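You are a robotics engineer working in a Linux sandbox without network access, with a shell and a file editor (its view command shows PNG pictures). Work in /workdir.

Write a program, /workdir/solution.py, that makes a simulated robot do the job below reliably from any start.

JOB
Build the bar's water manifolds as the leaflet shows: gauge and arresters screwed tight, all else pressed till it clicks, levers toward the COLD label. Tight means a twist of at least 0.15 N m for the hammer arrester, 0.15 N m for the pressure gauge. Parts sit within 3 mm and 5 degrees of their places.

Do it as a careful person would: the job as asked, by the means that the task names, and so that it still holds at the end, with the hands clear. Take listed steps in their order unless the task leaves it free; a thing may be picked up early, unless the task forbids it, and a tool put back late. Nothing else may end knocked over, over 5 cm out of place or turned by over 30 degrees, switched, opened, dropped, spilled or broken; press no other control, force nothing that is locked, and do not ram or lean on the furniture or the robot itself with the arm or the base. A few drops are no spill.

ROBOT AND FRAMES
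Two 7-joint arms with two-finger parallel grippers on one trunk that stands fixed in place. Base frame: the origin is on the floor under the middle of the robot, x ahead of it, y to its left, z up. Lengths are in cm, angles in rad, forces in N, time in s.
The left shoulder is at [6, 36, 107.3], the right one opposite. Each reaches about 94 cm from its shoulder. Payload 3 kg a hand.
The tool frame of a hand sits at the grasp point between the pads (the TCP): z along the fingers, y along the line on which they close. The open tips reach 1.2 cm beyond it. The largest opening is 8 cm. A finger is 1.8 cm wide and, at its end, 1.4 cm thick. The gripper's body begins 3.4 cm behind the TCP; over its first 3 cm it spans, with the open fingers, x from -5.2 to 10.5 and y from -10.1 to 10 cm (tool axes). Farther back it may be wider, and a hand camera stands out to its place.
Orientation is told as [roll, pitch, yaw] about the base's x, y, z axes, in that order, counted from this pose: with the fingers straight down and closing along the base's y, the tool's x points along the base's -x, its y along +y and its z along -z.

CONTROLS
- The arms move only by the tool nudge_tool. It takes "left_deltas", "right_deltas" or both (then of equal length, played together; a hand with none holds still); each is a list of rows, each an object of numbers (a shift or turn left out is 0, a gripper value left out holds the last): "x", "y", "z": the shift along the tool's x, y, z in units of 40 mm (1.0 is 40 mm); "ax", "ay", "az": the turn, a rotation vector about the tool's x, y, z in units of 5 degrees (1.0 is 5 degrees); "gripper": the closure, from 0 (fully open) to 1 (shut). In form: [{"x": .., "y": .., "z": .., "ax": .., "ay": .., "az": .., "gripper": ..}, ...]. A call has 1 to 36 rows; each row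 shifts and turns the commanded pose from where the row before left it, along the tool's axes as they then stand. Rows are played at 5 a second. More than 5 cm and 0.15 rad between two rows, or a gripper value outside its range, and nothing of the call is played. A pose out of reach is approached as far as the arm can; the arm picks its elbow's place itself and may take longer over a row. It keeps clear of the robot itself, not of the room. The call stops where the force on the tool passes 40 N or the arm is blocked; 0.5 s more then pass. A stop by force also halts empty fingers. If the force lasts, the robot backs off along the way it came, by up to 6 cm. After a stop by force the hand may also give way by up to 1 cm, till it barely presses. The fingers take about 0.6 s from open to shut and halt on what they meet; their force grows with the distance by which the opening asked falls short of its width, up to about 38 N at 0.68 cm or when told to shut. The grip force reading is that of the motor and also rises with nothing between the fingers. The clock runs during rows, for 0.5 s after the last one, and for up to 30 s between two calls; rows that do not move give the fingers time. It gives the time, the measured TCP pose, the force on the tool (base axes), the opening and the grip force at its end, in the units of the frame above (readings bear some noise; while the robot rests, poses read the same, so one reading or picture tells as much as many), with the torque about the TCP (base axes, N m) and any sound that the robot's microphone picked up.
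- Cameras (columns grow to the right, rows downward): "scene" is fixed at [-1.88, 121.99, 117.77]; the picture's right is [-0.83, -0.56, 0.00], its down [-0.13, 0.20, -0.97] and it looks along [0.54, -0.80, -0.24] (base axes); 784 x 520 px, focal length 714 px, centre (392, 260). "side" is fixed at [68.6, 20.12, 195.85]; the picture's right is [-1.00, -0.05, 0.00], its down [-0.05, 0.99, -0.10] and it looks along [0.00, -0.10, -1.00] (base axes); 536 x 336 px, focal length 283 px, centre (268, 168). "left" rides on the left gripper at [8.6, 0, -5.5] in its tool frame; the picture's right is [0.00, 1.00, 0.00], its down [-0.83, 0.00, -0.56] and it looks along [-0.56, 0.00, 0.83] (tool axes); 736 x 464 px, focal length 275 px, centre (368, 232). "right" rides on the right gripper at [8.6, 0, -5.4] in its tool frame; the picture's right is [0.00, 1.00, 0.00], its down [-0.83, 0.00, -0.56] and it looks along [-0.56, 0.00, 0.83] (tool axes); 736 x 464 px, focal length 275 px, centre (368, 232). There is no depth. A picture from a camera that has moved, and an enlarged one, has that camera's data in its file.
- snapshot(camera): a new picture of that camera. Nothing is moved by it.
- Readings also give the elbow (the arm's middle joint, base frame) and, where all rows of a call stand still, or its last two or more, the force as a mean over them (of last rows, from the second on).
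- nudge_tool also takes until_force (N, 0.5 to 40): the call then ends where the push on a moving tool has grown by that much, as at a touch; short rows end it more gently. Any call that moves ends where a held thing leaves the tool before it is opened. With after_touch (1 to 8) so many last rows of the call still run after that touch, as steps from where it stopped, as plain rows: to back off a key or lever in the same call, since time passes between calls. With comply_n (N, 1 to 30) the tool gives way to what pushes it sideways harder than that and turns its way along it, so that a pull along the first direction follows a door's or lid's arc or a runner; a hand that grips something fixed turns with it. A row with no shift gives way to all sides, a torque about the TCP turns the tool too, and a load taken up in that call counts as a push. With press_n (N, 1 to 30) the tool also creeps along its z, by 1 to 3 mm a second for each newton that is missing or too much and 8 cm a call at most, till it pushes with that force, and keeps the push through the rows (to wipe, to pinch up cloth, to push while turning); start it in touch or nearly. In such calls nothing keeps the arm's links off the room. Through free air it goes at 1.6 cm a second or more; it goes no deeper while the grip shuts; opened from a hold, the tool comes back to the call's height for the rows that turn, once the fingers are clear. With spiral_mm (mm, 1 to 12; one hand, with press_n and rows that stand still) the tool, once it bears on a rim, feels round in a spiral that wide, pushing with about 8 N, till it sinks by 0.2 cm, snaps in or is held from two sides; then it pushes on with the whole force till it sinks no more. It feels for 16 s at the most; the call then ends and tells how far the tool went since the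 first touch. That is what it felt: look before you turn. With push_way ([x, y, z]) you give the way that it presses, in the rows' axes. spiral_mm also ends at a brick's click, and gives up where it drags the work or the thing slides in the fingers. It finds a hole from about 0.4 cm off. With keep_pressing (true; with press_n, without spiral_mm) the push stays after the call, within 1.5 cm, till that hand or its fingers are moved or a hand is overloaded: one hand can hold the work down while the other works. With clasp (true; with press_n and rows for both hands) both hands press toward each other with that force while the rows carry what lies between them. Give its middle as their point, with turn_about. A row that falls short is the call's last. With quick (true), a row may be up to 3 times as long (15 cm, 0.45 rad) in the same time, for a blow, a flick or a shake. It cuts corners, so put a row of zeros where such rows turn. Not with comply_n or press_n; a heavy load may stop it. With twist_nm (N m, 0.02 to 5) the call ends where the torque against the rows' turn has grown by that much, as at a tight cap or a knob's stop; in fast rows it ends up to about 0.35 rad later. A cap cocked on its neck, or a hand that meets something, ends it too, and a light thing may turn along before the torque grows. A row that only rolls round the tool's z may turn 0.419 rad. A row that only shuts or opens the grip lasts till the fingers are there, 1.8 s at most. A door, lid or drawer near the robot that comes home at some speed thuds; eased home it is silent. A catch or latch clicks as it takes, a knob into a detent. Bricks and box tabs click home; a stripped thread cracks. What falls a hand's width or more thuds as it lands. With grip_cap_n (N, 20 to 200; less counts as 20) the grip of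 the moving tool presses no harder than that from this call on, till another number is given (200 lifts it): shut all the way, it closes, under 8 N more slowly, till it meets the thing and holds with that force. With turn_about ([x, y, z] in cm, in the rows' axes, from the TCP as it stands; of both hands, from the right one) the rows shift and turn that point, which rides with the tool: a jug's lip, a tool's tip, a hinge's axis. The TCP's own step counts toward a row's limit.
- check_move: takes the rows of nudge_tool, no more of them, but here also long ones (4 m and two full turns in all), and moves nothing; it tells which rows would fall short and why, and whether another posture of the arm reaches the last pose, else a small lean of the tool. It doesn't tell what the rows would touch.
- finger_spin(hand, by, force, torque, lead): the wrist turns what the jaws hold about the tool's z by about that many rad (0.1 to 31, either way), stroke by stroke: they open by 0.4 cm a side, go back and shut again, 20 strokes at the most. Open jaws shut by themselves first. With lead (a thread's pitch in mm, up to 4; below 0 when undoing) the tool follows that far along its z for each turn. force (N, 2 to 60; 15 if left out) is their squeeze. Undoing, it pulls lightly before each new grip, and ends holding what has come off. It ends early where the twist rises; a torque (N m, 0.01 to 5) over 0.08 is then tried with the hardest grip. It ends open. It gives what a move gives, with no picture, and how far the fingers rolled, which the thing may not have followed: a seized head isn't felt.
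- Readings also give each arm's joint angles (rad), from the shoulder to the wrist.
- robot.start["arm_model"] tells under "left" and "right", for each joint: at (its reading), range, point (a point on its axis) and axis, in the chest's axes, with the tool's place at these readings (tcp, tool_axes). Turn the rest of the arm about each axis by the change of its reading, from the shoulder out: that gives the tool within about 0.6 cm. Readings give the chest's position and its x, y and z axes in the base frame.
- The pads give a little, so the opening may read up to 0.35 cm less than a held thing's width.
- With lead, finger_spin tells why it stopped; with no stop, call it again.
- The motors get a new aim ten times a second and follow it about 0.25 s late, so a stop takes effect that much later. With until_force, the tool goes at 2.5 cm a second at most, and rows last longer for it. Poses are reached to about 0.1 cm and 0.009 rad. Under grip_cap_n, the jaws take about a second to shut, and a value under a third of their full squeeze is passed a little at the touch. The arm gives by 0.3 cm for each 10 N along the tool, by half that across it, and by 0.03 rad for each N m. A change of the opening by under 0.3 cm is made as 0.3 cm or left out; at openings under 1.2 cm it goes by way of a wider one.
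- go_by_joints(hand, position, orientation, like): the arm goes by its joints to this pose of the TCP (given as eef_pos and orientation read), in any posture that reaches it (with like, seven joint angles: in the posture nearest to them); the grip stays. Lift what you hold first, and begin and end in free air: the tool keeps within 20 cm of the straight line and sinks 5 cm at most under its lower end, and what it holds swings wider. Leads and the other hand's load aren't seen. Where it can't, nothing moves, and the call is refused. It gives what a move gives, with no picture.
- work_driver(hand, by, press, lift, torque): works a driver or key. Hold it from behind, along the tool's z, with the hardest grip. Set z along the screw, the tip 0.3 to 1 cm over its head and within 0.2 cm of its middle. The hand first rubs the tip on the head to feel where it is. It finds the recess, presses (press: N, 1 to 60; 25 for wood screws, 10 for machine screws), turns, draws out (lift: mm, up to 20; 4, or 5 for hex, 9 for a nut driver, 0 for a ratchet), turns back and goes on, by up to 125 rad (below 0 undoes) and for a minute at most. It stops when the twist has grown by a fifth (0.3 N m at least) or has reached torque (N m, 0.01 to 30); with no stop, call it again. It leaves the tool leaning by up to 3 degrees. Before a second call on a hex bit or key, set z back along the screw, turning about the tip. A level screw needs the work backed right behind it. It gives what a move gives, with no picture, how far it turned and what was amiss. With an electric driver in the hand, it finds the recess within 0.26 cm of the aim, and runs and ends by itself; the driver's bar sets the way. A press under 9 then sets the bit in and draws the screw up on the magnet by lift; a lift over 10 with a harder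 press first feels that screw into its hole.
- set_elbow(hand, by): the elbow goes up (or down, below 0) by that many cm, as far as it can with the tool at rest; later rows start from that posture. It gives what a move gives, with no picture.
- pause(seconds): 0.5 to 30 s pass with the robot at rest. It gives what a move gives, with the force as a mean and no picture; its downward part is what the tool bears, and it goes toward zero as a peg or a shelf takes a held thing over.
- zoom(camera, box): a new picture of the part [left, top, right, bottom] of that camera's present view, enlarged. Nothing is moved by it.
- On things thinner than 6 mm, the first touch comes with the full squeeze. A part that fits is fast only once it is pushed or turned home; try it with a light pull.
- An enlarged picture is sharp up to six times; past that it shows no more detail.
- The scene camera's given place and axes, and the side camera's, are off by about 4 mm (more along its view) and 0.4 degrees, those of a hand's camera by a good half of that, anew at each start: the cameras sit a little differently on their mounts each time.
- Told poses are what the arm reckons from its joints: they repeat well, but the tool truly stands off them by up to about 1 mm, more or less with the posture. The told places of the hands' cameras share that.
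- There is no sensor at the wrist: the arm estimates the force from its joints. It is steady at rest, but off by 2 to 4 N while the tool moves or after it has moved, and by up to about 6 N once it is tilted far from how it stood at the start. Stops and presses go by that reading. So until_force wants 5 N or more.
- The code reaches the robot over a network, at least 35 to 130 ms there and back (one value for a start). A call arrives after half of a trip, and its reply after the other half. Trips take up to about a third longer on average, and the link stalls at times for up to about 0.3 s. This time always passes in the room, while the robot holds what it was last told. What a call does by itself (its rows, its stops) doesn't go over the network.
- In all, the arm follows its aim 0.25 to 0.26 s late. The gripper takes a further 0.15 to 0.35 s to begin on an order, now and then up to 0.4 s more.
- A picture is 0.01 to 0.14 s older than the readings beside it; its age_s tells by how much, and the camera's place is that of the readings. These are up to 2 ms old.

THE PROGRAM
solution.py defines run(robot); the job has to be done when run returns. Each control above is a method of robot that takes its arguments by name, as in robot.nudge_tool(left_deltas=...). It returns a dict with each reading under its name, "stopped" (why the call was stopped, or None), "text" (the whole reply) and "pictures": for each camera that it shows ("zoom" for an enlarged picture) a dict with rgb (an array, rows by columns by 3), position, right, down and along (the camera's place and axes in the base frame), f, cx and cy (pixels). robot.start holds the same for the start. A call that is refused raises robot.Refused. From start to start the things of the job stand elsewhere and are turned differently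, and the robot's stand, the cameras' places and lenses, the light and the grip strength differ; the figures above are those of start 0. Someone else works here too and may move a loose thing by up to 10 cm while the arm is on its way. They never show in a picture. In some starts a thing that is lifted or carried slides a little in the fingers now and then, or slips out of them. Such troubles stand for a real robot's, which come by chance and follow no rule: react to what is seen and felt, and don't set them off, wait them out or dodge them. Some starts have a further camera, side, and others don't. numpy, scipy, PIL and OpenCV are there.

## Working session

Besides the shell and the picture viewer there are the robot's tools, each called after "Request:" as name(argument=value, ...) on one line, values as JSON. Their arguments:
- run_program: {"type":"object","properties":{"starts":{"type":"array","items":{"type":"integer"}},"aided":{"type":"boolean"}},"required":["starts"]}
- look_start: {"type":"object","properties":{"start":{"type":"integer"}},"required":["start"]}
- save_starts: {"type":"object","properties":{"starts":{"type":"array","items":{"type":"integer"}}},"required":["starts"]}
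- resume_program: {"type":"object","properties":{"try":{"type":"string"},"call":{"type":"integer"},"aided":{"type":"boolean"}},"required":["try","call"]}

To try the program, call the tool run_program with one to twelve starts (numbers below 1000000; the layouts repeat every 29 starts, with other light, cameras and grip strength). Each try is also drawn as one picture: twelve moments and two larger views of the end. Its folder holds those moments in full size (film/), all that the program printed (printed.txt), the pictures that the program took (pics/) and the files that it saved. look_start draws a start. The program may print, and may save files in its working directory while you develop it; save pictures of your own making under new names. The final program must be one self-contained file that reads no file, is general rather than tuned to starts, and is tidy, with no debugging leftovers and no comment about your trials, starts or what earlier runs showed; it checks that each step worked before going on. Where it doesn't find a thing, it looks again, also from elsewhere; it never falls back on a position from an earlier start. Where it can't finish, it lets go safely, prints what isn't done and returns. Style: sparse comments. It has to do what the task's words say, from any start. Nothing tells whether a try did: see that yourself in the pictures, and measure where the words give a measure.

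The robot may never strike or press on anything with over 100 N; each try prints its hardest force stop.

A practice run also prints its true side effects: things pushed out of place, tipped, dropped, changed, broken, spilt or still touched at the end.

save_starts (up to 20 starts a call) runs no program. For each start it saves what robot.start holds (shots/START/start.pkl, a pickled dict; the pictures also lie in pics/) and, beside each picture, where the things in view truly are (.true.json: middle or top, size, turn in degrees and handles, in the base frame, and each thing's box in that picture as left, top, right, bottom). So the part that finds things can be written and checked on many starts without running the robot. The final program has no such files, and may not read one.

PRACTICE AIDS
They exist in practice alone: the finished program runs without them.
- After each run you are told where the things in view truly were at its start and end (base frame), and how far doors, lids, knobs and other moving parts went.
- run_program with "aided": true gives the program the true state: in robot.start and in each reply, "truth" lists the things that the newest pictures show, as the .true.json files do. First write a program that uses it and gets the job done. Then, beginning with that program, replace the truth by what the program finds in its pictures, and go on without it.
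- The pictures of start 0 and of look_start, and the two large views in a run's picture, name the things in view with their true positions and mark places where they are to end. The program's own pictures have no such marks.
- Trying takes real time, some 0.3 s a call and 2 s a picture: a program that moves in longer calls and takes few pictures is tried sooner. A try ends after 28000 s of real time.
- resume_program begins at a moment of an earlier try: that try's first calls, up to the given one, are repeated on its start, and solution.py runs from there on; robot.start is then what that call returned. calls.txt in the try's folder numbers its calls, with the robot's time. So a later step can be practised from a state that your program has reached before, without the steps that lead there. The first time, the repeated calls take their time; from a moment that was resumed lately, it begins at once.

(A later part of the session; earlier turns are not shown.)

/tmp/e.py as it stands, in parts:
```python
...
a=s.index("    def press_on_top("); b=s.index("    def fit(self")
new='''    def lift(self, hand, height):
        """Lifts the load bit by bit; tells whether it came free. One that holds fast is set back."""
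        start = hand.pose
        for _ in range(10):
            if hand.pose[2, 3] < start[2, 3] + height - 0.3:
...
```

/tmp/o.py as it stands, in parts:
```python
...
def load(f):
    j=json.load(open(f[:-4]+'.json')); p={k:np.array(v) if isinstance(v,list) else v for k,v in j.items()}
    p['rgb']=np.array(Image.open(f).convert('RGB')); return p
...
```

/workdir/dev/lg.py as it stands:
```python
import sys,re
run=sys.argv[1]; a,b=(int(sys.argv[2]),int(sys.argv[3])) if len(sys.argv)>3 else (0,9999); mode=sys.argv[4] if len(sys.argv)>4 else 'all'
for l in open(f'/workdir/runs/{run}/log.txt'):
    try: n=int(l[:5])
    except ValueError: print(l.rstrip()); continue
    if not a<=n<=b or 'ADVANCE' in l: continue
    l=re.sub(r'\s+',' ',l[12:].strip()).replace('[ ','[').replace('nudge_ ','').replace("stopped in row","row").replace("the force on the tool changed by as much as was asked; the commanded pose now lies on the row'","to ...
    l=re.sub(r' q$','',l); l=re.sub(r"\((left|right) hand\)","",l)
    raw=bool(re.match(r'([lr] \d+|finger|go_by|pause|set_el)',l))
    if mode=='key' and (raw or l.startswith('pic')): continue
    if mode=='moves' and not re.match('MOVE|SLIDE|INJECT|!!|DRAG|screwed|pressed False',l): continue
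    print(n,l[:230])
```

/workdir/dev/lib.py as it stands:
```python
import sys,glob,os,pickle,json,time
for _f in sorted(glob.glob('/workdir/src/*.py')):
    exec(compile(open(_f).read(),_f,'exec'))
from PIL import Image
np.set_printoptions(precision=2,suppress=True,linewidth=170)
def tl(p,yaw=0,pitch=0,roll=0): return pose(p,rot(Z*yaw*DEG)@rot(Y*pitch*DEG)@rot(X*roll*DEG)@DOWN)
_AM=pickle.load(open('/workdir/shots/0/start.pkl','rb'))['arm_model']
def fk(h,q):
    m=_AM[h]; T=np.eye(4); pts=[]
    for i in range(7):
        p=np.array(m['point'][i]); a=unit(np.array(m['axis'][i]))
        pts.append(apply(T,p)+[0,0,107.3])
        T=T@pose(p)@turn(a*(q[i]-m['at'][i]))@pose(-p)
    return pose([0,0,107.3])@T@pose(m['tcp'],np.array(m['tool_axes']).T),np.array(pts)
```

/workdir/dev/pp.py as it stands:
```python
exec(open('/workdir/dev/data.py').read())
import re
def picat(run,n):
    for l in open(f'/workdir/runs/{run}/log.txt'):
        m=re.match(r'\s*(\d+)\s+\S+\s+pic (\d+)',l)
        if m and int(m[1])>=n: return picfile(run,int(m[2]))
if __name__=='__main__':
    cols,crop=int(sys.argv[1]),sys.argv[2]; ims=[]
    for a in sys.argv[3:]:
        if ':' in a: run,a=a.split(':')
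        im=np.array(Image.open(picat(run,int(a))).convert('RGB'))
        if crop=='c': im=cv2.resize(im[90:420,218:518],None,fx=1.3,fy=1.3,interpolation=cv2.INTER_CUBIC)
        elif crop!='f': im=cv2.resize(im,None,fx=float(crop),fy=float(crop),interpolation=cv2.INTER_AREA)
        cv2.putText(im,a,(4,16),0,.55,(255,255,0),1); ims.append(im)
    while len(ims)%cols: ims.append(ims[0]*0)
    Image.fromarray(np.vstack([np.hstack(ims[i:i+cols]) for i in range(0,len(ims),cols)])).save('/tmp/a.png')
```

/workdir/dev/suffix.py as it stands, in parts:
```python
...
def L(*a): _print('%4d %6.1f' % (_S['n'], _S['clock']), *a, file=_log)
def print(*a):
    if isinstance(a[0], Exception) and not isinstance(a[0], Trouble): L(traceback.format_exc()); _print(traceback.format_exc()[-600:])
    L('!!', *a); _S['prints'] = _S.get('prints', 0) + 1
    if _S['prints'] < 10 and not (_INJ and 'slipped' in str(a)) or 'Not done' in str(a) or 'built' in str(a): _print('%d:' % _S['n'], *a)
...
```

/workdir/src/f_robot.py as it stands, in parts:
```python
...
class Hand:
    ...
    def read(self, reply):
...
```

Request:
run_program(starts=[68,286,70,71,72,73,74,75,76,77,78,79], aided=true)

```text
start 68: the program ran to its end; ended at 1668 s after 671 calls; force stops 0; side effects: none; picture: runs/042_start68/film.png
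truly, at the start (base frame, cm): manifold board middle [72.6, 5.1, 75.3], turned 85.0 degrees; hot manifold middle [79.9, 38.1, 75.8], turned 111.0 degrees; hot valve middle [48.4, 23.8, 75.1], turned 78.0 degrees; pipe stub middle [79.6, -24.8, 79.0], turned -87.0 degrees; hot valve middle [63.4, 35.3, 75.1], turned 51.0 degrees; pipe stub middle [73.9, -31.1, 79.0], turned -87.0 degrees; hot valve middle [47.2, 37.6, 75.1], turned 91.0 degrees; pipe stub middle [80.2, -36.8, 79.0], turned -87.0 degrees; hammer arrester middle [47.5, -22.3, 75.3], turned 19.0 degrees; cold manifold middle [55.7, 0.5, 77.3], turned -81.0 degrees; cold valve middle [56.1, 24.2, 75.1], turned -139.0 degrees; pipe stub middle [73.6, -25.1, 79.0], turned -87.0 degrees; cold valve middle [60.0, 52.0, 75.1], turned -115.0 degrees; pipe stub middle [79.9, -30.8, 79.0], turned -87.0 degrees; cold valve middle [50.9, 44.5, 75.1], turned 26.0 degrees; pipe stub middle [74.2, -37.1, 79.0], turned -87.0 degrees
truly, at the end (base frame, cm): manifold board middle [62.8, 3.1, 75.3], turned 85.0 degrees; hot manifold middle [59.1, 6.7, 79.1], turned 85.0 degrees; hot valve middle [59.9, 8.8, 83.4], turned 84.0 degrees; pipe stub middle [59.3, 8.9, 88.6], turned -79.0 degrees; hot valve middle [59.5, 3.4, 83.4], turned 87.0 degrees; pipe stub middle [58.8, 3.4, 88.6], turned -94.0 degrees; hot valve middle [59.0, -2.1, 83.4], turned 84.0 degrees; pipe stub middle [58.4, -2.1, 88.6], turned -80.0 degrees; hammer arrester middle [59.8, 15.6, 84.5], turned -94.0 degrees; cold manifold middle [66.8, 2.8, 79.1], turned 85.0 degrees; cold valve middle [67.0, -2.7, 83.4], turned 88.0 degrees; pipe stub middle [67.3, 8.2, 88.6], turned -95.0 degrees; cold valve middle [67.4, 2.7, 83.4], turned 86.0 degrees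; pipe stub middle [66.8, 2.8, 88.6], turned -80.0 degrees; cold valve middle [67.9, 8.2, 83.4], turned 87.0 degrees; pipe stub middle [66.4, -2.7, 88.6], turned -95.0 degrees
229: the hot valve slipped out of the left hand
301: the hot valve slipped out of the left hand
406: the hot valve has to go the other way round
460: the hot valve has to go the other way round
531: the hot valve slipped out of the right hand
669: Both manifolds are built.
calls 669 clock 1668 real 1315 cpu 70

start 286: the program ran to its end; ended at 1322 s after 509 calls; force stops 0; side effects: none; picture: runs/042_start286/film.png
truly, at the start (base frame, cm): manifold board middle [66.2, 12.4, 75.3], turned -90.0 degrees; hot manifold middle [79.0, 43.8, 75.8], turned -152.0 degrees; hot valve middle [86.2, 14.6, 75.1], turned -138.0 degrees; pipe stub middle [75.1, -12.2, 79.0], turned -80.0 degrees; hot valve middle [47.8, 18.3, 75.1], turned -15.0 degrees; pipe stub middle [70.3, -19.1, 79.0], turned -80.0 degrees; hot valve middle [55.5, 36.4, 75.1], turned 148.0 degrees; pipe stub middle [77.2, -24.0, 79.0], turned -80.0 degrees; hammer arrester middle [68.5, -39.4, 75.3], turned -20.0 degrees; cold manifold middle [53.9, 10.8, 77.3], turned -91.0 degrees; cold valve middle [85.4, 27.0, 75.1], turned -53.0 degrees; pipe stub middle [69.2, -13.2, 79.0], turned -80.0 degrees; cold valve middle [56.7, 43.1, 75.1], turned -36.0 degrees; pipe stub middle [76.2, -18.1, 79.0], turned -80.0 degrees; cold valve middle [59.6, 58.9, 75.1], turned -40.0 degrees; pipe stub middle [71.3, -25.0, 79.0], turned -80.0 degrees
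truly, at the end (base frame, cm): manifold board middle [52.8, 10.7, 75.3], turned -87.0 degrees; hot manifold middle [57.0, 7.7, 79.1], turned -87.0 degrees; hot valve middle [56.4, 5.4, 83.4], turned -86.0 degrees; pipe stub middle [56.6, 16.4, 88.6], turned -87.0 degrees; hot valve middle [55.9, 16.4, 83.4], turned -87.0 degrees; pipe stub middle [57.1, 5.4, 88.6], turned -87.0 degrees; hot valve middle [56.2, 10.9, 83.4], turned -86.0 degrees; pipe stub middle [56.9, 10.9, 88.6], turned -88.0 degrees; hammer arrester middle [57.4, -1.3, 84.5], turned -55.0 degrees; cold manifold middle [48.8, 10.5, 79.1], turned -87.0 degrees; cold valve middle [48.2, 10.5, 83.4], turned -85.0 degrees; pipe stub middle [49.1, 5.0, 88.6], turned -87.0 degrees; cold valve middle [47.9, 16.0, 83.4], turned -86.0 degrees; pipe stub middle [48.8, 10.5, 88.6], turned -88.0 degrees; cold valve middle [48.5, 5.0, 83.4], turned -86.0 degrees; pipe stub middle [48.6, 16.0, 88.6], turned -57.0 degrees
103: the gauge has been moved
202: the cold valve slipped out of the left hand
507: Both manifolds are built.
calls 507 clock 1322 real 1054 cpu 51

start 70: the program ran to its end; ended at 1298 s after 503 calls; force stops 0; side effects: none; picture: runs/042_start70/film.png
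truly, at the start (base frame, cm): manifold board middle [69.0, -2.3, 75.3], turned -89.0 degrees; hot manifold middle [83.0, 9.2, 75.8], turned -90.0 degrees; hot valve middle [72.5, 24.7, 75.1], turned -18.0 degrees; pipe stub middle [78.0, -25.4, 79.0], turned -83.0 degrees; hot valve middle [61.3, 25.7, 75.1], turned -55.0 degrees; pipe stub middle [72.9, -32.2, 79.0], turned -83.0 degrees; hot valve middle [85.4, 38.9, 75.1], turned 36.0 degrees; pipe stub middle [79.6, -37.3, 79.0], turned -83.0 degrees; hammer arrester middle [61.3, -34.3, 75.3], turned 64.0 degrees; cold manifold middle [52.8, 2.3, 77.3], turned -92.0 degrees; cold valve middle [47.6, 21.0, 75.1], turned -91.0 degrees; pipe stub middle [72.1, -26.2, 79.0], turned -83.0 degrees; cold valve middle [62.3, 47.6, 75.1], turned -131.0 degrees; pipe stub middle [78.8, -31.4, 79.0], turned -83.0 degrees; cold valve middle [57.5, 33.1, 75.1], turned -86.0 degrees; pipe stub middle [73.6, -38.1, 79.0], turned -83.0 degrees
truly, at the end (base frame, cm): manifold board middle [68.8, -2.5, 75.3], turned -90.0 degrees; hot manifold middle [72.8, -5.7, 79.1], turned -90.0 degrees; hot valve middle [72.2, -2.4, 83.4], turned -91.0 degrees; pipe stub middle [72.7, 3.1, 88.6], turned -90.0 degrees; hot valve middle [72.1, 3.1, 83.4], turned -91.0 degrees; pipe stub middle [72.8, -7.9, 88.6], turned -90.0 degrees; hot valve middle [72.2, -8.0, 83.4], turned -87.0 degrees; pipe stub middle [72.8, -2.4, 88.6], turned -89.0 degrees; hammer arrester middle [72.9, -14.6, 84.5], turned -84.0 degrees; cold manifold middle [64.8, -2.5, 79.1], turned -90.0 degrees; cold valve middle [64.2, -2.5, 83.4], turned -91.0 degrees; pipe stub middle [64.8, -2.5, 88.6], turned -90.0 degrees; cold valve middle [64.1, 3.0, 83.4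], turned -88.0 degrees; pipe stub middle [64.8, -8.0, 88.6], turned -90.0 degrees; cold valve middle [64.2, -8.0, 83.4], turned -90.0 degrees; pipe stub middle [64.7, 3.0, 88.6], turned -89.0 degrees
501: Both manifolds are built.
calls 501 clock 1298 real 1038 cpu 51

start 71: the program ran to its end; ended at 1275 s after 478 calls; force stops 0; side effects: none; picture: runs/042_start71/film.png
truly, at the start (base frame, cm): manifold board middle [72.6, 4.2, 75.3], turned -95.0 degrees; hot manifold middle [73.9, 38.6, 75.8], turned -105.0 degrees; hot valve middle [58.3, 29.1, 75.1], turned 129.0 degrees; pipe stub middle [82.8, -19.3, 79.0], turned -91.0 degrees; hot valve middle [61.7, 49.5, 75.1], turned -2.0 degrees; pipe stub middle [76.7, -25.3, 79.0], turned -91.0 degrees; hot valve middle [49.8, 19.2, 75.1], turned 62.0 degrees; pipe stub middle [82.7, -31.3, 79.0], turned -91.0 degrees; hammer arrester middle [65.7, -21.4, 75.3], turned -128.0 degrees; cold manifold middle [55.2, -11.7, 77.3], turned -86.0 degrees; cold valve middle [52.4, 38.2, 75.1], turned 139.0 degrees; pipe stub middle [76.8, -19.3, 79.0], turned -91.0 degrees; cold valve middle [56.3, 9.9, 75.1], turned -94.0 degrees; pipe stub middle [82.7, -25.3, 79.0], turned -91.0 degrees; cold valve middle [86.2, 27.6, 75.1], turned 82.0 degrees; pipe stub middle [76.7, -31.3, 79.0], turned -91.0 degrees
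truly, at the end (base frame, cm): manifold board middle [61.1, 4.2, 75.3], turned -90.0 degrees; hot manifold middle [65.1, 0.9, 79.1], turned -91.0 degrees; hot valve middle [64.5, 4.2, 83.4], turned -88.0 degrees; pipe stub middle [65.1, 4.2, 88.6], turned -91.0 degrees; hot valve middle [64.5, -1.3, 83.4], turned -89.0 degrees; pipe stub middle [65.2, 9.7, 88.6], turned -90.0 degrees; hot valve middle [64.6, 9.7, 83.4], turned -91.0 degrees; pipe stub middle [65.1, -1.3, 88.6], turned -90.0 degrees; hammer arrester middle [57.0, -8.0, 84.5], turned -47.0 degrees; cold manifold middle [57.1, 4.2, 79.1], turned -90.0 degrees; cold valve middle [56.5, 4.2, 83.4], turned -88.0 degrees; pipe stub middle [57.2, 9.7, 88.6], turned -91.0 degrees; cold valve middle [56.6, 9.7, 83.4], turned -88.0 degrees; pipe stub middle [57.1, -1.3, 88.6], turned -90.0 degrees; cold valve middle [56.5, -1.3, 83.4], turned -89.0 degrees; pipe stub middle [57.1, 4.2, 88.6], turned -90.0 degrees
148: the arrester has been moved
476: Both manifolds are built.
calls 476 clock 1274 real 1007 cpu 43

start 72: the program ran to its end; ended at 1433 s after 559 calls; force stops 0; side effects: none; picture: runs/042_start72/film.png
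truly, at the start (base frame, cm): manifold board middle [70.0, 5.0, 75.3], turned -90.0 degrees; hot manifold middle [86.2, 39.5, 75.8], turned 134.0 degrees; hot valve middle [85.1, 18.3, 75.1], turned 178.0 degrees; pipe stub middle [75.6, -20.2, 79.0], turned -105.0 degrees; hot valve middle [59.5, 51.7, 75.1], turned 96.0 degrees; pipe stub middle [68.2, -24.5, 79.0], turned -105.0 degrees; hot valve middle [65.4, 28.2, 75.1], turned -141.0 degrees; pipe stub middle [72.5, -31.8, 79.0], turned -105.0 degrees; hammer arrester middle [92.8, -29.7, 75.3], turned -97.0 degrees; cold manifold middle [53.0, 23.4, 77.3], turned 104.0 degrees; cold valve middle [85.2, 8.8, 75.1], turned 179.0 degrees; pipe stub middle [69.8, -18.7, 79.0], turned -105.0 degrees; cold valve middle [69.0, 54.2, 75.1], turned 140.0 degrees; pipe stub middle [74.0, -26.0, 79.0], turned -105.0 degrees; cold valve middle [69.6, 34.3, 75.1], turned -73.0 degrees; pipe stub middle [66.7, -30.2, 79.0], turned -105.0 degrees
truly, at the end (base frame, cm): manifold board middle [56.3, 6.8, 75.3], turned -90.0 degrees; hot manifold middle [60.2, 3.5, 79.1], turned -90.0 degrees; hot valve middle [59.6, 12.3, 83.4], turned -88.0 degrees; pipe stub middle [60.2, 6.8, 88.6], turned -105.0 degrees; hot valve middle [59.6, 6.8, 83.4], turned -89.0 degrees; pipe stub middle [60.3, 1.3, 88.6], turned -105.0 degrees; hot valve middle [59.6, 1.3, 83.4], turned -89.0 degrees; pipe stub middle [60.2, 12.3, 88.6], turned -105.0 degrees; hammer arrester middle [60.2, -5.4, 84.5], turned -13.0 degrees; cold manifold middle [52.3, 6.8, 79.1], turned -90.0 degrees; cold valve middle [51.6, 1.3, 83.4], turned -89.0 degrees; pipe stub middle [52.3, 12.3, 88.6], turned -106.0 degrees; cold valve middle [51.6, 12.3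, 83.4], turned -88.0 degrees; pipe stub middle [52.2, 6.8, 88.6], turned -105.0 degrees; cold valve middle [51.6, 6.8, 83.4], turned -90.0 degrees; pipe stub middle [52.3, 1.3, 88.6], turned -105.0 degrees
95: the cold manifold has to go the other way round
557: Both manifolds are built.
calls 557 clock 1433 real 1136 cpu 64

start 73: the program ran to its end; ended at 1402 s after 527 calls; force stops 0; side effects: none; picture: runs/042_start73/film.png
truly, at the start (base frame, cm): manifold board middle [73.5, 2.6, 75.3], turned -80.0 degrees; hot manifold middle [91.9, 36.5, 75.8], turned -1.0 degrees; hot valve middle [46.3, 9.4, 75.1], turned 75.0 degrees; pipe stub middle [77.8, -24.5, 79.0], turned -60.0 degrees; hot valve middle [64.6, 31.2, 75.1], turned 29.0 degrees; pipe stub middle [75.6, -32.7, 79.0], turned -60.0 degrees; hot valve middle [57.2, 36.0, 75.1], turned -14.0 degrees; pipe stub middle [83.8, -34.9, 79.0], turned -60.0 degrees; hammer arrester middle [48.8, -11.4, 75.3], turned -147.0 degrees; cold manifold middle [55.6, 9.9, 77.3], turned -82.0 degrees; cold valve middle [51.6, 51.5, 75.1], turned 61.0 degrees; pipe stub middle [72.6, -27.5, 79.0], turned -60.0 degrees; cold valve middle [84.6, 27.9, 75.1], turned 158.0 degrees; pipe stub middle [80.8, -29.7, 79.0], turned -60.0 degrees; cold valve middle [61.2, 49.0, 75.1], turned -158.0 degrees; pipe stub middle [78.6, -37.9, 79.0], turned -60.0 degrees
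truly, at the end (base frame, cm): manifold board middle [63.6, 0.4, 75.3], turned -78.0 degrees; hot manifold middle [68.2, -1.9, 79.1], turned -78.0 degrees; hot valve middle [68.0, -4.3, 83.4], turned -76.0 degrees; pipe stub middle [68.7, -4.1, 88.6], turned -63.0 degrees; hot valve middle [66.9, 1.1, 83.4], turned -77.0 degrees; pipe stub middle [67.5, 1.3, 88.6], turned -48.0 degrees; hot valve middle [65.7, 6.5, 83.4], turned -77.0 degrees; pipe stub middle [66.3, 6.6, 88.6], turned -29.0 degrees; hammer arrester middle [62.3, -12.3, 84.5], turned 74.0 degrees; cold manifold middle [59.7, -0.4, 79.1], turned -78.0 degrees; cold valve middle [59.1, -0.6, 83.4], turned -77.0 degrees; pipe stub middle [60.9, -5.8, 88.6], turned -63.0 degrees; cold valve middle [60.2, -6.0, 83.4], turned -76.0 degrees; pipe stub middle [59.7, -0.4, 88.6], turned -62.0 degrees; cold valve middle [57.9, 4.8, 83.4], turned -77.0 degrees; pipe stub middle [58.5, 4.9, 88.6], turned -62.0 degrees
57: the hot manifold slipped out of the left hand
202: the hot valve slipped out of the left hand
497: the hot stub slipped out of the right hand
525: Both manifolds are built.
calls 525 clock 1402 real 1083 cpu 55

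start 74: the program ran to its end; ended at 1303 s after 502 calls; force stops 0; side effects: none; picture: runs/042_start74/film.png
truly, at the start (base frame, cm): manifold board middle [71.1, -1.2, 75.3], turned 93.0 degrees; hot manifold middle [61.5, 46.8, 75.8], turned -11.0 degrees; hot valve middle [50.1, 34.7, 75.1], turned 12.0 degrees; pipe stub middle [76.7, -29.1, 79.0], turned -88.0 degrees; hot valve middle [85.3, 10.6, 75.1], turned 135.0 degrees; pipe stub middle [70.9, -35.4, 79.0], turned -88.0 degrees; hot valve middle [49.6, 24.5, 75.1], turned -171.0 degrees; pipe stub middle [77.1, -41.1, 79.0], turned -88.0 degrees; hammer arrester middle [56.1, -50.0, 75.3], turned 166.0 degrees; cold manifold middle [52.7, -2.0, 77.3], turned -72.0 degrees; cold valve middle [83.0, 23.3, 75.1], turned 29.0 degrees; pipe stub middle [70.7, -29.4, 79.0], turned -88.0 degrees; cold valve middle [67.8, 33.9, 75.1], turned 36.0 degrees; pipe stub middle [76.9, -35.1, 79.0], turned -88.0 degrees; cold valve middle [64.9, 21.8, 75.1], turned -93.0 degrees; pipe stub middle [71.1, -41.4, 79.0], turned -88.0 degrees
truly, at the end (base frame, cm): manifold board middle [65.4, -1.3, 75.3], turned 93.0 degrees; hot manifold middle [61.2, 1.8, 79.1], turned 92.0 degrees; hot valve middle [61.8, 4.1, 83.4], turned 95.0 degrees; pipe stub middle [61.4, -1.5, 88.6], turned -87.0 degrees; hot valve middle [62.2, -6.9, 83.4], turned 92.0 degrees; pipe stub middle [61.1, 4.0, 88.6], turned -88.0 degrees; hot valve middle [62.0, -1.4, 83.4], turned 94.0 degrees; pipe stub middle [61.6, -7.0, 88.6], turned -87.0 degrees; hammer arrester middle [68.8, 11.1, 84.5], turned 158.0 degrees; cold manifold middle [69.4, -1.1, 79.1], turned 93.0 degrees; cold valve middle [69.7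, 4.4, 83.4], turned 94.0 degrees; pipe stub middle [69.4, -1.1, 88.6], turned -87.0 degrees; cold valve middle [70.2, -6.6, 83.4], turned 91.0 degrees; pipe stub middle [69.1, 4.4, 88.6], turned -88.0 degrees; cold valve middle [70.0, -1.1, 83.4], turned 93.0 degrees; pipe stub middle [69.6, -6.6, 88.6], turned -87.0 degrees
119: the arrester has been moved
500: Both manifolds are built.
calls 500 clock 1303 real 1030 cpu 51

start 75: the program ran to its end; ended at 1312 s after 508 calls; force stops 0; side effects: none; picture: runs/042_start75/film.png
truly, at the start (base frame, cm): manifold board middle [80.8, -6.9, 75.3], turned -86.0 degrees; hot manifold middle [81.0, 29.9, 75.8], turned 3.0 degrees; hot valve middle [61.6, 49.0, 75.1], turned 51.0 degrees; pipe stub middle [93.7, -36.1, 79.0], turned -118.0 degrees; hot valve middle [68.9, 20.5, 75.1], turned 102.0 degrees; pipe stub middle [85.6, -38.6, 79.0], turned -118.0 degrees; hot valve middle [79.5, 17.5, 75.1], turned -82.0 degrees; pipe stub middle [88.1, -46.7, 79.0], turned -118.0 degrees; hammer arrester middle [62.3, -36.0, 75.3], turned 112.0 degrees; cold manifold middle [62.1, -5.4, 77.3], turned -93.0 degrees; cold valve middle [61.0, 34.3, 75.1], turned -48.0 degrees; pipe stub middle [88.4, -33.3, 79.0], turned -118.0 degrees; cold valve middle [62.1, 23.2, 75.1], turned 0.0 degrees; pipe stub middle [90.9, -41.4, 79.0], turned -118.0 degrees; cold valve middle [70.4, 41.1, 75.1], turned -145.0 degrees; pipe stub middle [82.8, -43.9, 79.0], turned -118.0 degrees
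truly, at the end (base frame, cm): manifold board middle [69.2, -8.5, 75.3], turned -80.0 degrees; hot manifold middle [73.7, -11.0, 79.1], turned -80.0 degrees; hot valve middle [72.5, -7.9, 83.4], turned -79.0 degrees; pipe stub middle [72.2, -2.4, 88.6], turned -111.0 degrees; hot valve middle [73.4, -13.3, 83.4], turned -82.0 degrees; pipe stub middle [74.0, -13.2, 88.6], turned -110.0 degrees; hot valve middle [71.6, -2.5, 83.4], turned -78.0 degrees; pipe stub middle [73.1, -7.8, 88.6], turned -110.0 degrees; hammer arrester middle [67.3, -21.2, 84.5], turned -96.0 degrees; cold manifold middle [65.2, -9.1, 79.1], turned -80.0 degrees; cold valve middle [64.6, -9.3, 83.4], turned -79.0 degrees; pipe stub middle [65.2, -9.1, 88.6], turned -111.0 degrees; cold valve middle [63.7, -3.8, 83.4], turned -80.0 degrees; pipe stub middle [64.3, -3.7, 88.6], turned -127.0 degrees; cold valve middle [65.5, -14.7, 83.4], turned -80.0 degrees; pipe stub middle [66.2, -14.6, 88.6], turned -110.0 degrees
121: the arrester is not where it was
506: Both manifolds are built.
calls 506 clock 1312 real 1032 cpu 50

start 76: the program ran to its end; ended at 1354 s after 541 calls; force stops 0; side effects: none; picture: runs/042_start76/film.png
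truly, at the start (base frame, cm): manifold board middle [69.8, -2.7, 75.3], turned -83.0 degrees; hot manifold middle [93.5, 25.1, 75.8], turned 21.0 degrees; hot valve middle [53.9, 19.3, 75.1], turned 25.0 degrees; pipe stub middle [79.3, -30.2, 79.0], turned -75.0 degrees; hot valve middle [65.7, 46.6, 75.1], turned 11.0 degrees; pipe stub middle [75.0, -37.5, 79.0], turned -75.0 degrees; hot valve middle [52.9, 31.9, 75.1], turned -84.0 degrees; pipe stub middle [82.3, -41.8, 79.0], turned -75.0 degrees; hammer arrester middle [89.3, -43.9, 75.3], turned 62.0 degrees; cold manifold middle [50.1, -20.6, 77.3], turned -89.0 degrees; cold valve middle [49.9, 8.9, 75.1], turned -180.0 degrees; pipe stub middle [73.5, -31.7, 79.0], turned -75.0 degrees; cold valve middle [74.4, 26.0, 75.1], turned -140.0 degrees; pipe stub middle [80.8, -36.0, 79.0], turned -75.0 degrees; cold valve middle [63.7, 24.3, 75.1], turned 63.0 degrees; pipe stub middle [76.5, -43.3, 79.0], turned -75.0 degrees
truly, at the end (base frame, cm): manifold board middle [66.2, -4.4, 75.3], turned -82.0 degrees; hot manifold middle [70.6, -7.1, 79.1], turned -82.0 degrees; hot valve middle [70.3, -9.4, 83.4], turned -82.0 degrees; pipe stub middle [69.4, 1.6, 88.6], turned -68.0 degrees; hot valve middle [68.8, 1.5, 83.4], turned -83.0 degrees; pipe stub middle [70.9, -9.2, 88.6], turned -52.0 degrees; hot valve middle [69.5, -3.9, 83.4], turned -83.0 degrees; pipe stub middle [70.1, -3.8, 88.6], turned -82.0 degrees; hammer arrester middle [71.8, -15.9, 84.5], turned -88.0 degrees; cold manifold middle [62.2, -5.0, 79.1], turned -82.0 degrees; cold valve middle [62.4, -10.5, 83.4], turned -80.0 degrees; pipe stub middle [61.5, 0.5, 88.6], turned -82.0 degrees; cold valve middle [61.6, -5.1, 83.4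], turned -80.0 degrees; pipe stub middle [62.2, -5.0, 88.6], turned -67.0 degrees; cold valve middle [60.9, 0.4, 83.4], turned -83.0 degrees; pipe stub middle [63.0, -10.4, 88.6], turned -82.0 degrees
110: the gauge does not sit in the right hand as it should
120: the gauge has been moved
260: the hot valve slipped out of the left hand
445: the hot stub slipped out of the right hand
539: Both manifolds are built.
calls 539 clock 1354 real 1100 cpu 57

start 77: the program ran to its end; ended at 1406 s after 580 calls; force stops 0; side effects: none; picture: runs/042_start77/film.png
truly, at the start (base frame, cm): manifold board middle [69.4, 5.7, 75.3], turned -90.0 degrees; hot manifold middle [80.4, 50.7, 75.8], turned -140.0 degrees; hot valve middle [84.8, -2.5, 75.1], turned -24.0 degrees; pipe stub middle [83.6, -25.7, 79.0], turned -109.0 degrees; hot valve middle [52.4, 20.2, 75.1], turned -142.0 degrees; pipe stub middle [75.9, -29.4, 79.0], turned -109.0 degrees; hot valve middle [61.9, 32.8, 75.1], turned -100.0 degrees; pipe stub middle [79.6, -37.0, 79.0], turned -109.0 degrees; hammer arrester middle [62.6, -42.5, 75.3], turned 24.0 degrees; cold manifold middle [55.6, -2.5, 77.3], turned 93.0 degrees; cold valve middle [52.3, 41.3, 75.1], turned 95.0 degrees; pipe stub middle [77.9, -23.7, 79.0], turned -109.0 degrees; cold valve middle [61.1, 55.6, 75.1], turned 15.0 degrees; pipe stub middle [81.6, -31.3, 79.0], turned -109.0 degrees; cold valve middle [77.9, 35.4, 75.1], turned -84.0 degrees; pipe stub middle [73.9, -35.0, 79.0], turned -109.0 degrees
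truly, at the end (base frame, cm): manifold board middle [61.7, 4.0, 75.3], turned -84.0 degrees; hot manifold middle [66.0, 1.2, 79.1], turned -84.0 degrees; hot valve middle [64.5, 9.8, 83.4], turned -84.0 degrees; pipe stub middle [66.3, -1.0, 88.6], turned -115.0 degrees; hot valve middle [65.7, -1.1, 83.4], turned -82.0 degrees; pipe stub middle [65.1, 9.9, 88.6], turned -114.0 degrees; hot valve middle [65.1, 4.4, 83.4], turned -82.0 degrees; pipe stub middle [65.7, 4.4, 88.6], turned -114.0 degrees; hammer arrester middle [67.0, -7.7, 84.5], turned -57.0 degrees; cold manifold middle [57.7, 3.6, 79.1], turned -84.0 degrees; cold valve middle [57.1, 3.6, 83.4], turned -85.0 degrees; pipe stub middle [57.7, 3.6, 88.6], turned -114.0 degrees; cold valve middle [56.5, 9.0, 83.4], turned -82.0 degrees; pipe stub middle [58.3, -1.9, 88.6], turned -114.0 degrees; cold valve middle [57.7, -2.0, 83.4], turned -82.0 degrees; pipe stub middle [57.1, 9.1, 88.6], turned -113.0 degrees
65: the cold manifold has to go the other way round
249: the hot valve slipped out of the left hand
309: the hot valve has to go the other way round
578: Both manifolds are built.
calls 578 clock 1406 real 1104 cpu 57

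start 78: the program ran to its end; ended at 1292 s after 499 calls; force stops 0; side effects: none; picture: runs/042_start78/film.png
truly, at the start (base frame, cm): manifold board middle [82.6, 15.5, 75.3], turned -85.0 degrees; hot manifold middle [91.3, 48.9, 75.8], turned -136.0 degrees; hot valve middle [75.3, 52.5, 75.1], turned -133.0 degrees; pipe stub middle [83.9, -12.2, 79.0], turned -111.0 degrees; hot valve middle [70.3, 42.5, 75.1], turned -148.0 degrees; pipe stub middle [76.2, -15.7, 79.0], turned -111.0 degrees; hot valve middle [62.4, 47.0, 75.1], turned 48.0 degrees; pipe stub middle [79.7, -23.4, 79.0], turned -111.0 degrees; hammer arrester middle [60.6, -23.9, 75.3], turned -122.0 degrees; cold manifold middle [67.7, 11.9, 77.3], turned -90.0 degrees; cold valve middle [60.6, 29.2, 75.1], turned 180.0 degrees; pipe stub middle [78.3, -10.1, 79.0], turned -111.0 degrees; cold valve middle [61.4, 37.6, 75.1], turned -53.0 degrees; pipe stub middle [81.8, -17.8, 79.0], turned -111.0 degrees; cold valve middle [74.3, 63.7, 75.1], turned 136.0 degrees; pipe stub middle [74.1, -21.3, 79.0], turned -111.0 degrees
truly, at the end (base frame, cm): manifold board middle [64.9, 14.1, 75.3], turned -81.0 degrees; hot manifold middle [69.4, 11.5, 79.1], turned -81.0 degrees; hot valve middle [67.4, 20.1, 83.4], turned -81.0 degrees; pipe stub middle [68.0, 20.2, 88.6], turned -96.0 degrees; hot valve middle [68.3, 14.7, 83.4], turned -81.0 degrees; pipe stub middle [68.9, 14.8, 88.6], turned -81.0 degrees; hot valve middle [69.1, 9.2, 83.4], turned -82.0 degrees; pipe stub middle [69.7, 9.3, 88.6], turned -111.0 degrees; hammer arrester middle [62.9, 1.4, 84.5], turned -66.0 degrees; cold manifold middle [61.0, 13.5, 79.1], turned -81.0 degrees;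 cold valve middle [59.5, 18.8, 83.4], turned -80.0 degrees; pipe stub middle [61.0, 13.5, 88.6], turned -111.0 degrees; cold valve middle [60.3, 13.4, 83.4], turned -82.0 degrees; pipe stub middle [60.1, 18.9, 88.6], turned -111.0 degrees; cold valve middle [61.2, 8.0, 83.4], turned -81.0 degrees; pipe stub middle [61.8, 8.0, 88.6], turned -111.0 degrees
310: the fingers did not get down beside the cold valve
497: Both manifolds are built.
calls 497 clock 1292 real 1036 cpu 56

start 79: the program ran to its end; ended at 1406 s after 542 calls; force stops 0; side effects: none; picture: runs/042_start79/film.png
truly, at the start (base frame, cm): manifold board middle [71.6, 10.1, 75.3], turned -89.0 degrees; hot manifold middle [85.8, 13.4, 75.8], turned 91.0 degrees; hot valve middle [57.8, 32.4, 75.1], turned -99.0 degrees; pipe stub middle [80.5, -18.2, 79.0], turned -88.0 degrees; hot valve middle [63.1, 40.5, 75.2], turned -160.0 degrees; pipe stub middle [74.7, -24.4, 79.0], turned -88.0 degrees; hot valve middle [68.9, 53.9, 75.1], turned 171.0 degrees; pipe stub middle [80.9, -30.2, 79.0], turned -88.0 degrees; hammer arrester middle [62.7, -11.9, 75.3], turned 10.0 degrees; cold manifold middle [54.4, 7.9, 77.3], turned 101.0 degrees; cold valve middle [87.2, 44.7, 75.1], turned 79.0 degrees; pipe stub middle [74.5, -18.4, 79.0], turned -88.0 degrees; cold valve middle [68.6, 39.4, 75.2], turned -28.0 degrees; pipe stub middle [80.7, -24.2, 79.0], turned -88.0 degrees; cold valve middle [60.4, 50.4, 75.1], turned -54.0 degrees; pipe stub middle [74.9, -30.4, 79.0], turned -88.0 degrees
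truly, at the end (base frame, cm): manifold board middle [57.9, 8.1, 75.3], turned -88.0 degrees; hot manifold middle [62.0, 5.0, 79.1], turned -88.0 degrees; hot valve middle [61.4, 2.7, 83.4], turned -87.0 degrees; pipe stub middle [61.8, 8.3, 88.6], turned -87.0 degrees; hot valve middle [61.0, 13.7, 83.4], turned -86.0 degrees; pipe stub middle [61.6, 13.7, 88.6], turned -88.0 degrees; hot valve middle [61.2, 8.2, 83.4], turned -86.0 degrees; pipe stub middle [62.1, 2.7, 88.6], turned -88.0 degrees; hammer arrester middle [54.3, -4.3, 84.5], turned -67.0 degrees; cold manifold middle [53.9, 7.9, 79.1], turned -88.0 degrees; cold valve middle [53.5, 2.4, 83.4], turned -87.0 degrees; pipe stub middle [53.7, 13.4, 88.6], turned -88.0 degrees; cold valve middle [53.2, 7.9, 83.4], turned -87.0 degrees; pipe stub middle [54.1, 2.4, 88.6], turned -88.0 degrees; cold valve middle [53.0, 13.4, 83.4], turned -88.0 degrees; pipe stub middle [53.9, 7.9, 88.6], turned -88.0 degrees
47: the hot manifold does not come to rest above its place
49: the hot manifold can't go there as things now stand
83: the cold manifold has to go the other way round
540: Both manifolds are built.
calls 540 clock 1406 real 1120 cpu 52
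```

```bash
cd /workdir && tail -22 dev/suffix.py; python - <<'E'
import pickle
e=pickle.load(open('/workdir/runs/042_start79/end.pkl','rb'))
print(type(e), str(e)[:900])
E
```

```text
        s0 = pickle.load(open('/workdir/shots/0/start.pkl', 'rb'))
        p.start = {**s0, **robot.start, 'pictures': s0['pictures']}
        def survey(self):
            for h, (m, c, sh) in zip(self.hands, st['hands']): h.mount, h.camera, h.shoulder = m, c, sh
            self.things = [Thing(k, T) for k, T, _ in st['things']]
            self.lost = {t for t, x in zip(self.things, st['things']) if x[2]}
            self.leaflet, self.board, self.rack = (next(t for t in self.things if t.kind == k) for k in ('leaflet', 'board', 'rack'))
            self.area = np.unpackbits(st['area'])[:Ground.SHAPE[0] * Ground.SHAPE[1]].reshape(Ground.SHAPE) > 0
            for k, idx in st['done'].items():
                for i in idx: self.board.add(Thing(k), SEATS[k][i])
                self.open[k] = [s for i, s in enumerate(SEATS[k]) if i not in idx]
        Job.survey = survey
    try:
        _run(p)
        if 'truth' in robot.start:
            T = {}
            for c in [c for c in ('scene', 'side') if c in robot.start['pictures']]:
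                t = robot.snapshot(camera=c)['truth']
                for x in (t['things'] if isinstance(t, dict) else t): T[x['name'], tuple(x['centre'])] = x
            pickle.dump(list(T.values()), open('end.pkl', 'wb'))
    except Exception: L(traceback.format_exc()); _print(traceback.format_exc()[-600:])
    _print('calls', _S['n'], 'clock %.0f real %.0f cpu %.0f' % (_S['clock'], time.time() - t0, time.process_time()))
<class 'list'> [{'name': 'manifold board', 'centre': [57.9, 8.1, 75.3], 'size': [36.0, 17.0, 2.5], 'yaw': -88.0, 'tilt': 0, 'foot_top_z': [74.0, 76.5]}, {'name': 'hot manifold', 'centre': [62.0, 5.0, 79.1], 'size': [23.5, 3.6, 6.6], 'yaw': -88.0, 'tilt': 0, 'foot_top_z': [75.8, 82.4]}, {'name': 'hot valve', 'centre': [61.4, 2.7, 83.4], 'size': [2.5, 3.8, 6.1], 'yaw': -87.0, 'tilt': 0, 'foot_top_z': [80.4, 86.5]}, {'name': 'pipe stub', 'centre': [61.8, 8.3, 88.6], 'size': [1.8, 1.8, 8.4], 'yaw': -87.0, 'tilt': 0, 'foot_top_z': [84.4, 92.8]}, {'name': 'hot valve', 'centre': [61.0, 13.7, 83.4], 'size': [2.5, 3.8, 6.1], 'yaw': -86.0, 'tilt': 0, 'foot_top_z': [80.4, 86.5]}, {'name': 'pipe stub', 'centre': [61.6, 13.7, 88.6], 'size': [1.8, 1.8, 8.4], 'yaw': -88.0, 'tilt': 0, 'foot_top_z': [84.4, 92.8]}, {'name': 'hot valve', 'centre': [61.2, 8.2, 83.4], 'size': [2.5, 3.8, 6.1], 'yaw': -86.0, 'tilt': 0, 'foot
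```

```bash
cd /workdir && cat > dev/endchk.py <<'E'
import pickle,glob,sys,numpy as np
E={}
for d in sorted(sum((glob.glob('/workdir/runs/'+g) for g in sys.argv[1:]),[])):
    try: e=pickle.load(open(d+'/end.pkl','rb'))
    except Exception: continue
    ref=[x for x in e if 'manifold' in x['name']]
    b=[x for x in e if 'board' in x['name']]
    if not b: continue
    yaw=b[0]['yaw']; c,s=np.cos(np.radians(yaw)),np.sin(np.radians(yaw))
    for x in e:
        p=np.array(x['centre'])-b[0]['centre']; q=np.array([c*p[0]+s*p[1],-s*p[0]+c*p[1],p[2]])
        if q[2]>3: E.setdefault(x['name'],[]).append(((x['yaw']-yaw+180)%360-180,x['tilt'],*q,d[14:]))
for k,v in E.items():
    A=np.array([r[:5] for r in v],float)
    print(k,len(A),'tilt max',A[:,1].max(),'z',A[:,4].min().round(1),A[:,4].max().round(1),end=' ')
    if 'valve' in k or 'manifold' in k: print('yaw',dict(zip(*[a.tolist() for a in np.unique(A[:,0].round().astype(int),return_counts=True)])),'mean %.2f sd %.2f'%(A[:,0].mean(),A[:,0].std()),[r[5] for r in v if abs(r[0])>=4])
    else: print()
E
python dev/endchk.py '035*' '036*' '042*'
```

```text
hot manifold 33 tilt max 0.0 z 3.8 3.8 yaw {-1: 4, 0: 28, 1: 1} mean -0.09 sd 0.38 []
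hot valve 96 tilt max 1.0 z 8.1 8.1 yaw {-2: 7, -1: 21, 0: 12, 1: 35, 2: 18, 3: 3} mean 0.47 sd 1.30 []
pipe stub 198 tilt max 1.0 z 3.7 13.3 
hammer arrester 32 tilt max 0.0 z 9.2 9.2 
cold manifold 33 tilt max 0.0 z 3.8 3.8 yaw {-1: 1, 0: 32} mean -0.03 sd 0.17 []
cold valve 96 tilt max 0.0 z 8.1 8.1 yaw {-2: 5, -1: 14, 0: 21, 1: 34, 2: 20, 3: 2} mean 0.58 sd 1.18 []
```

```bash
cd /workdir && cat > dev/yaw.py <<'E'
import sys; _a=sys.argv[1:]; sys.argv=sys.argv[:1]
exec(open('/workdir/dev/data.py').read())
import re
R=[]
for d in sorted(sum((glob.glob('/workdir/runs/'+g) for g in _a),[])):
    try: e=pickle.load(open(d+'/end.pkl','rb'))
    except Exception: continue
    b=[x for x in e if 'board' in x['name']][0]; M=pickle.load(open(d+'/meas.pkl','rb')); L=open(d+'/log.txt').read().split('\n')
    last=None
    for i,l in enumerate(L):
        if 'MOVE' in l: mv=l; j=i
        if 'pressed True' in l and 'valve' in mv:
            n=int(l.split()[0]); m=[m for m in M if m['n']<n][-1]; P=m['pose']@m['held']
            v=min((x for x in e if 'valve' in x['name']),key=lambda x:np.linalg.norm(np.array(x['centre'][:2])-P[:2,3]))
            tr=m['truth']['things'] if isinstance(m['truth'],dict) else m['truth']
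            tv=min((x for x in tr if 'valve' in x['name']),key=lambda x:np.linalg.norm(np.array(x['centre'])-P[:3,3]))
            tb=[x for x in tr if 'board' in x['name']]
            ih=[x for x in L[j:i] if 'in hand' in x][-1]; rz=float(re.findall(r'\[(.*?)\]',ih)[1].split()[2])
            presses=sum('press_n' in x for x in L[j:i])
            R.append(((v['yaw']-b['yaw']+180)%360-180,'left' in mv,m['held'][0,1]>0,presses,rz,((tv['yaw']-tb[0]['yaw']+180)%360-180) if tb else np.nan,b['yaw']>0,np.degrees(m['held'][0,0]),((tb[0]['yaw']-b['yaw']+180)%360-180) if tb else np.nan))
R=np.array(R,float); print(len(R))
for name,c in ('left',1),('side',2),('presses',3),('boardyaw>0',6):
    print(name,[(v,int((R[:,c]==v).sum()),R[R[:,c]==v,0].mean().round(2),R[R[:,c]==v,0].std().round(2)) for v in np.unique(R[:,c]).tolist()])
ok=np.isfinite(R[:,5]); print('corr with measured turn',np.polyfit(R[:,4],R[:,0],1),R[:,4].mean(),R[:,4].std(),'hover true',np.nanmean(R[:,5]),np.nanstd(R[:,5]),np.corrcoef(R[ok,5],R[ok,0])[0,1],'board turned after',np.nanstd(R[:,8]))
E
python dev/yaw.py '035*' '036*' '042*' | sed 's/np.float64//g'
```

```text
192
left [(0.0, 26, (0.35), (1.3)), (1.0, 166, (0.55), (1.23))]
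side [(1.0, 192, (0.53), (1.24))]
presses [(3.0, 145, (0.63), (1.21)), (4.0, 44, (0.16), (1.28)), (5.0, 3, (1.0), (0.82))]
boardyaw>0 [(0.0, 174, (0.52), (1.23)), (1.0, 18, (0.61), (1.34))]
corr with measured turn [1.05 0.23] 0.27630208333333334 0.8157195011638455 hover true 0.296875 0.884113624508562 0.6027651558112215 board turned after 0.0
```

```bash
cd /workdir && cat >> dev/yaw.py <<'E'
A=np.c_[R[:,5],R[:,4],np.ones(len(R))]; print('final ~ hover, rz',np.linalg.lstsq(A,R[:,0],rcond=None)[0],'hover ~ rz',np.polyfit(R[:,4],R[:,5],1))
print(np.histogram(R[:,4],np.arange(-3,3.1,.5))[0]); print(np.unique(R[:,5],return_counts=True))
E
python dev/yaw.py '035*' '036*' '042*' | tail -3; python dev/lg.py 042_start70 262 282 all | cut -c1-200; python dev/pp.py 2 c 042_start70:268 042_start71:268
```

```text
final ~ hover, rz [ 0.82  1.03 -0.  ] hover ~ rz [0.03 0.29]
[ 0  1  4  8 25 20 55 46 23 10  0  0]
(array([-2., -1.,  0.,  1.,  2.]), array([ 5, 25, 85, 62, 15]))
262 l 6 {'press_n': 16, 'push_way': [0.0, -0.0, 1.0]} [72.58, 3.12, 86.3] F [1.4, -2.7, 13.5] w 2.51
263 l 6 {'press_n': 23, 'push_way': [0.01, -0.0, 1.0]} [72.62, 3.14, 85.74] F [-1.2, -2.4, 21.2] w 2.51 q HEARD snap
264 l 6 {'press_n': 6, 'push_way': [0.01, -0.0, 1.0]} [72.67, 3.12, 85.74] F [-0.9, -2.4, 4.7] w 2.51
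264 pressed True height -0.05
265 l 1 [72.67, 3.12, 85.75] F [0.9, -1.5, 0.1] w 4.0
266 l 3 [72.61, 3.2, 89.8] F [1.3, -1.9, -2.3] w 4.0
266 MOVE left cold valve [57.43 33.36 75.18] -> [57.93 30.26 77.05] lean 18>72 skew 0 cost 5.5
267 l 15 [54.21, 33.31, 80.64] F [1.3, -2.9, -0.4] w 7.99 q [0.2 0.36 -0.11 2.61 0.11 -0.14 0.07]
268 pic 47 left
268 locate cold valve [1.11] [57.3 33.27 75.18] moved [-0.13 -0.08 0. ] 0.4 TRUE [0.18 0.17 0. ] tilt 90/90
269 l 4 [54.2, 33.26, 79.7] F [1.3, -2.2, -0.4] w 4.0
270 l 9 {uf: 9} [54.27, 33.34, 75.61] F [2.3, -1.6, -0.2] w 4.0 q [0.17 0.53 -0.07 2.55 0.11 -0.24 0.08]
271 l 1 [54.25, 33.36, 75.62] F [1.0, -3.2, 0.3] w 2.38
272 l 1 [54.26, 33.29, 76.29] F [1.0, -1.8, -2.1] w 2.4
273 l 1 [54.21, 33.31, 77.05] F [3.4, -1.1, -3.2] w 2.4
274 l 14 [58.24, 30.44, 81.67] F [-1.3, -0.7, -5.9] w 2.4 q [-0.21 1.08 0.19 1.24 0.34 1.99 0.43]
275 pic 48 left
275 in hand 0.68x92 [-0.04 -0.04 0. ] [0.01 -0.22 -0.51] TRUE [-0.07 -0.05 -0.03] tilt 0/0
276 l 4 {uf: 10} [58.27, 30.46, 80.75] F [-0.8, -1.7, -4.4] w 2.4
277 l 7 {uf: 5} [58.31, 30.45, 80.18] F [-0.5, -1.7, -1.8] w 2.4 q STOP row 7 : touchs line, as far along as th
277 lower: height 0.01
278 l 1 [58.31, 30.45, 80.18] F [-0.3, -1.6, -1.8] w 3.89
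279 l 3 [58.29, 30.49, 84.65] F [-1.5, -1.4, -3.9] w 3.89
279 MOVE left cold valve [58.07 29.98 77.05] -> [64.76 -8.01 83.45] lean 0>0 skew 0 cost 0.9
280 l 13 [58.01, 30.21, 84.39] F [0.8, -0.7, -1.1] w 7.99 q [0.21 0.32 -0.1 2.31 0.06 0.51 1.37]
281 pic 49 left
281 locate cold valve [1.19] [58. 29.8 77.05] moved [-0.07 -0.18 0. ] 0.9 TRUE [0.02 0.14 -0.05] tilt 0/0
282 l 4 [57.95, 30.09, 83.43] F [1.1, -2.8, -0.3] w 3.97
```

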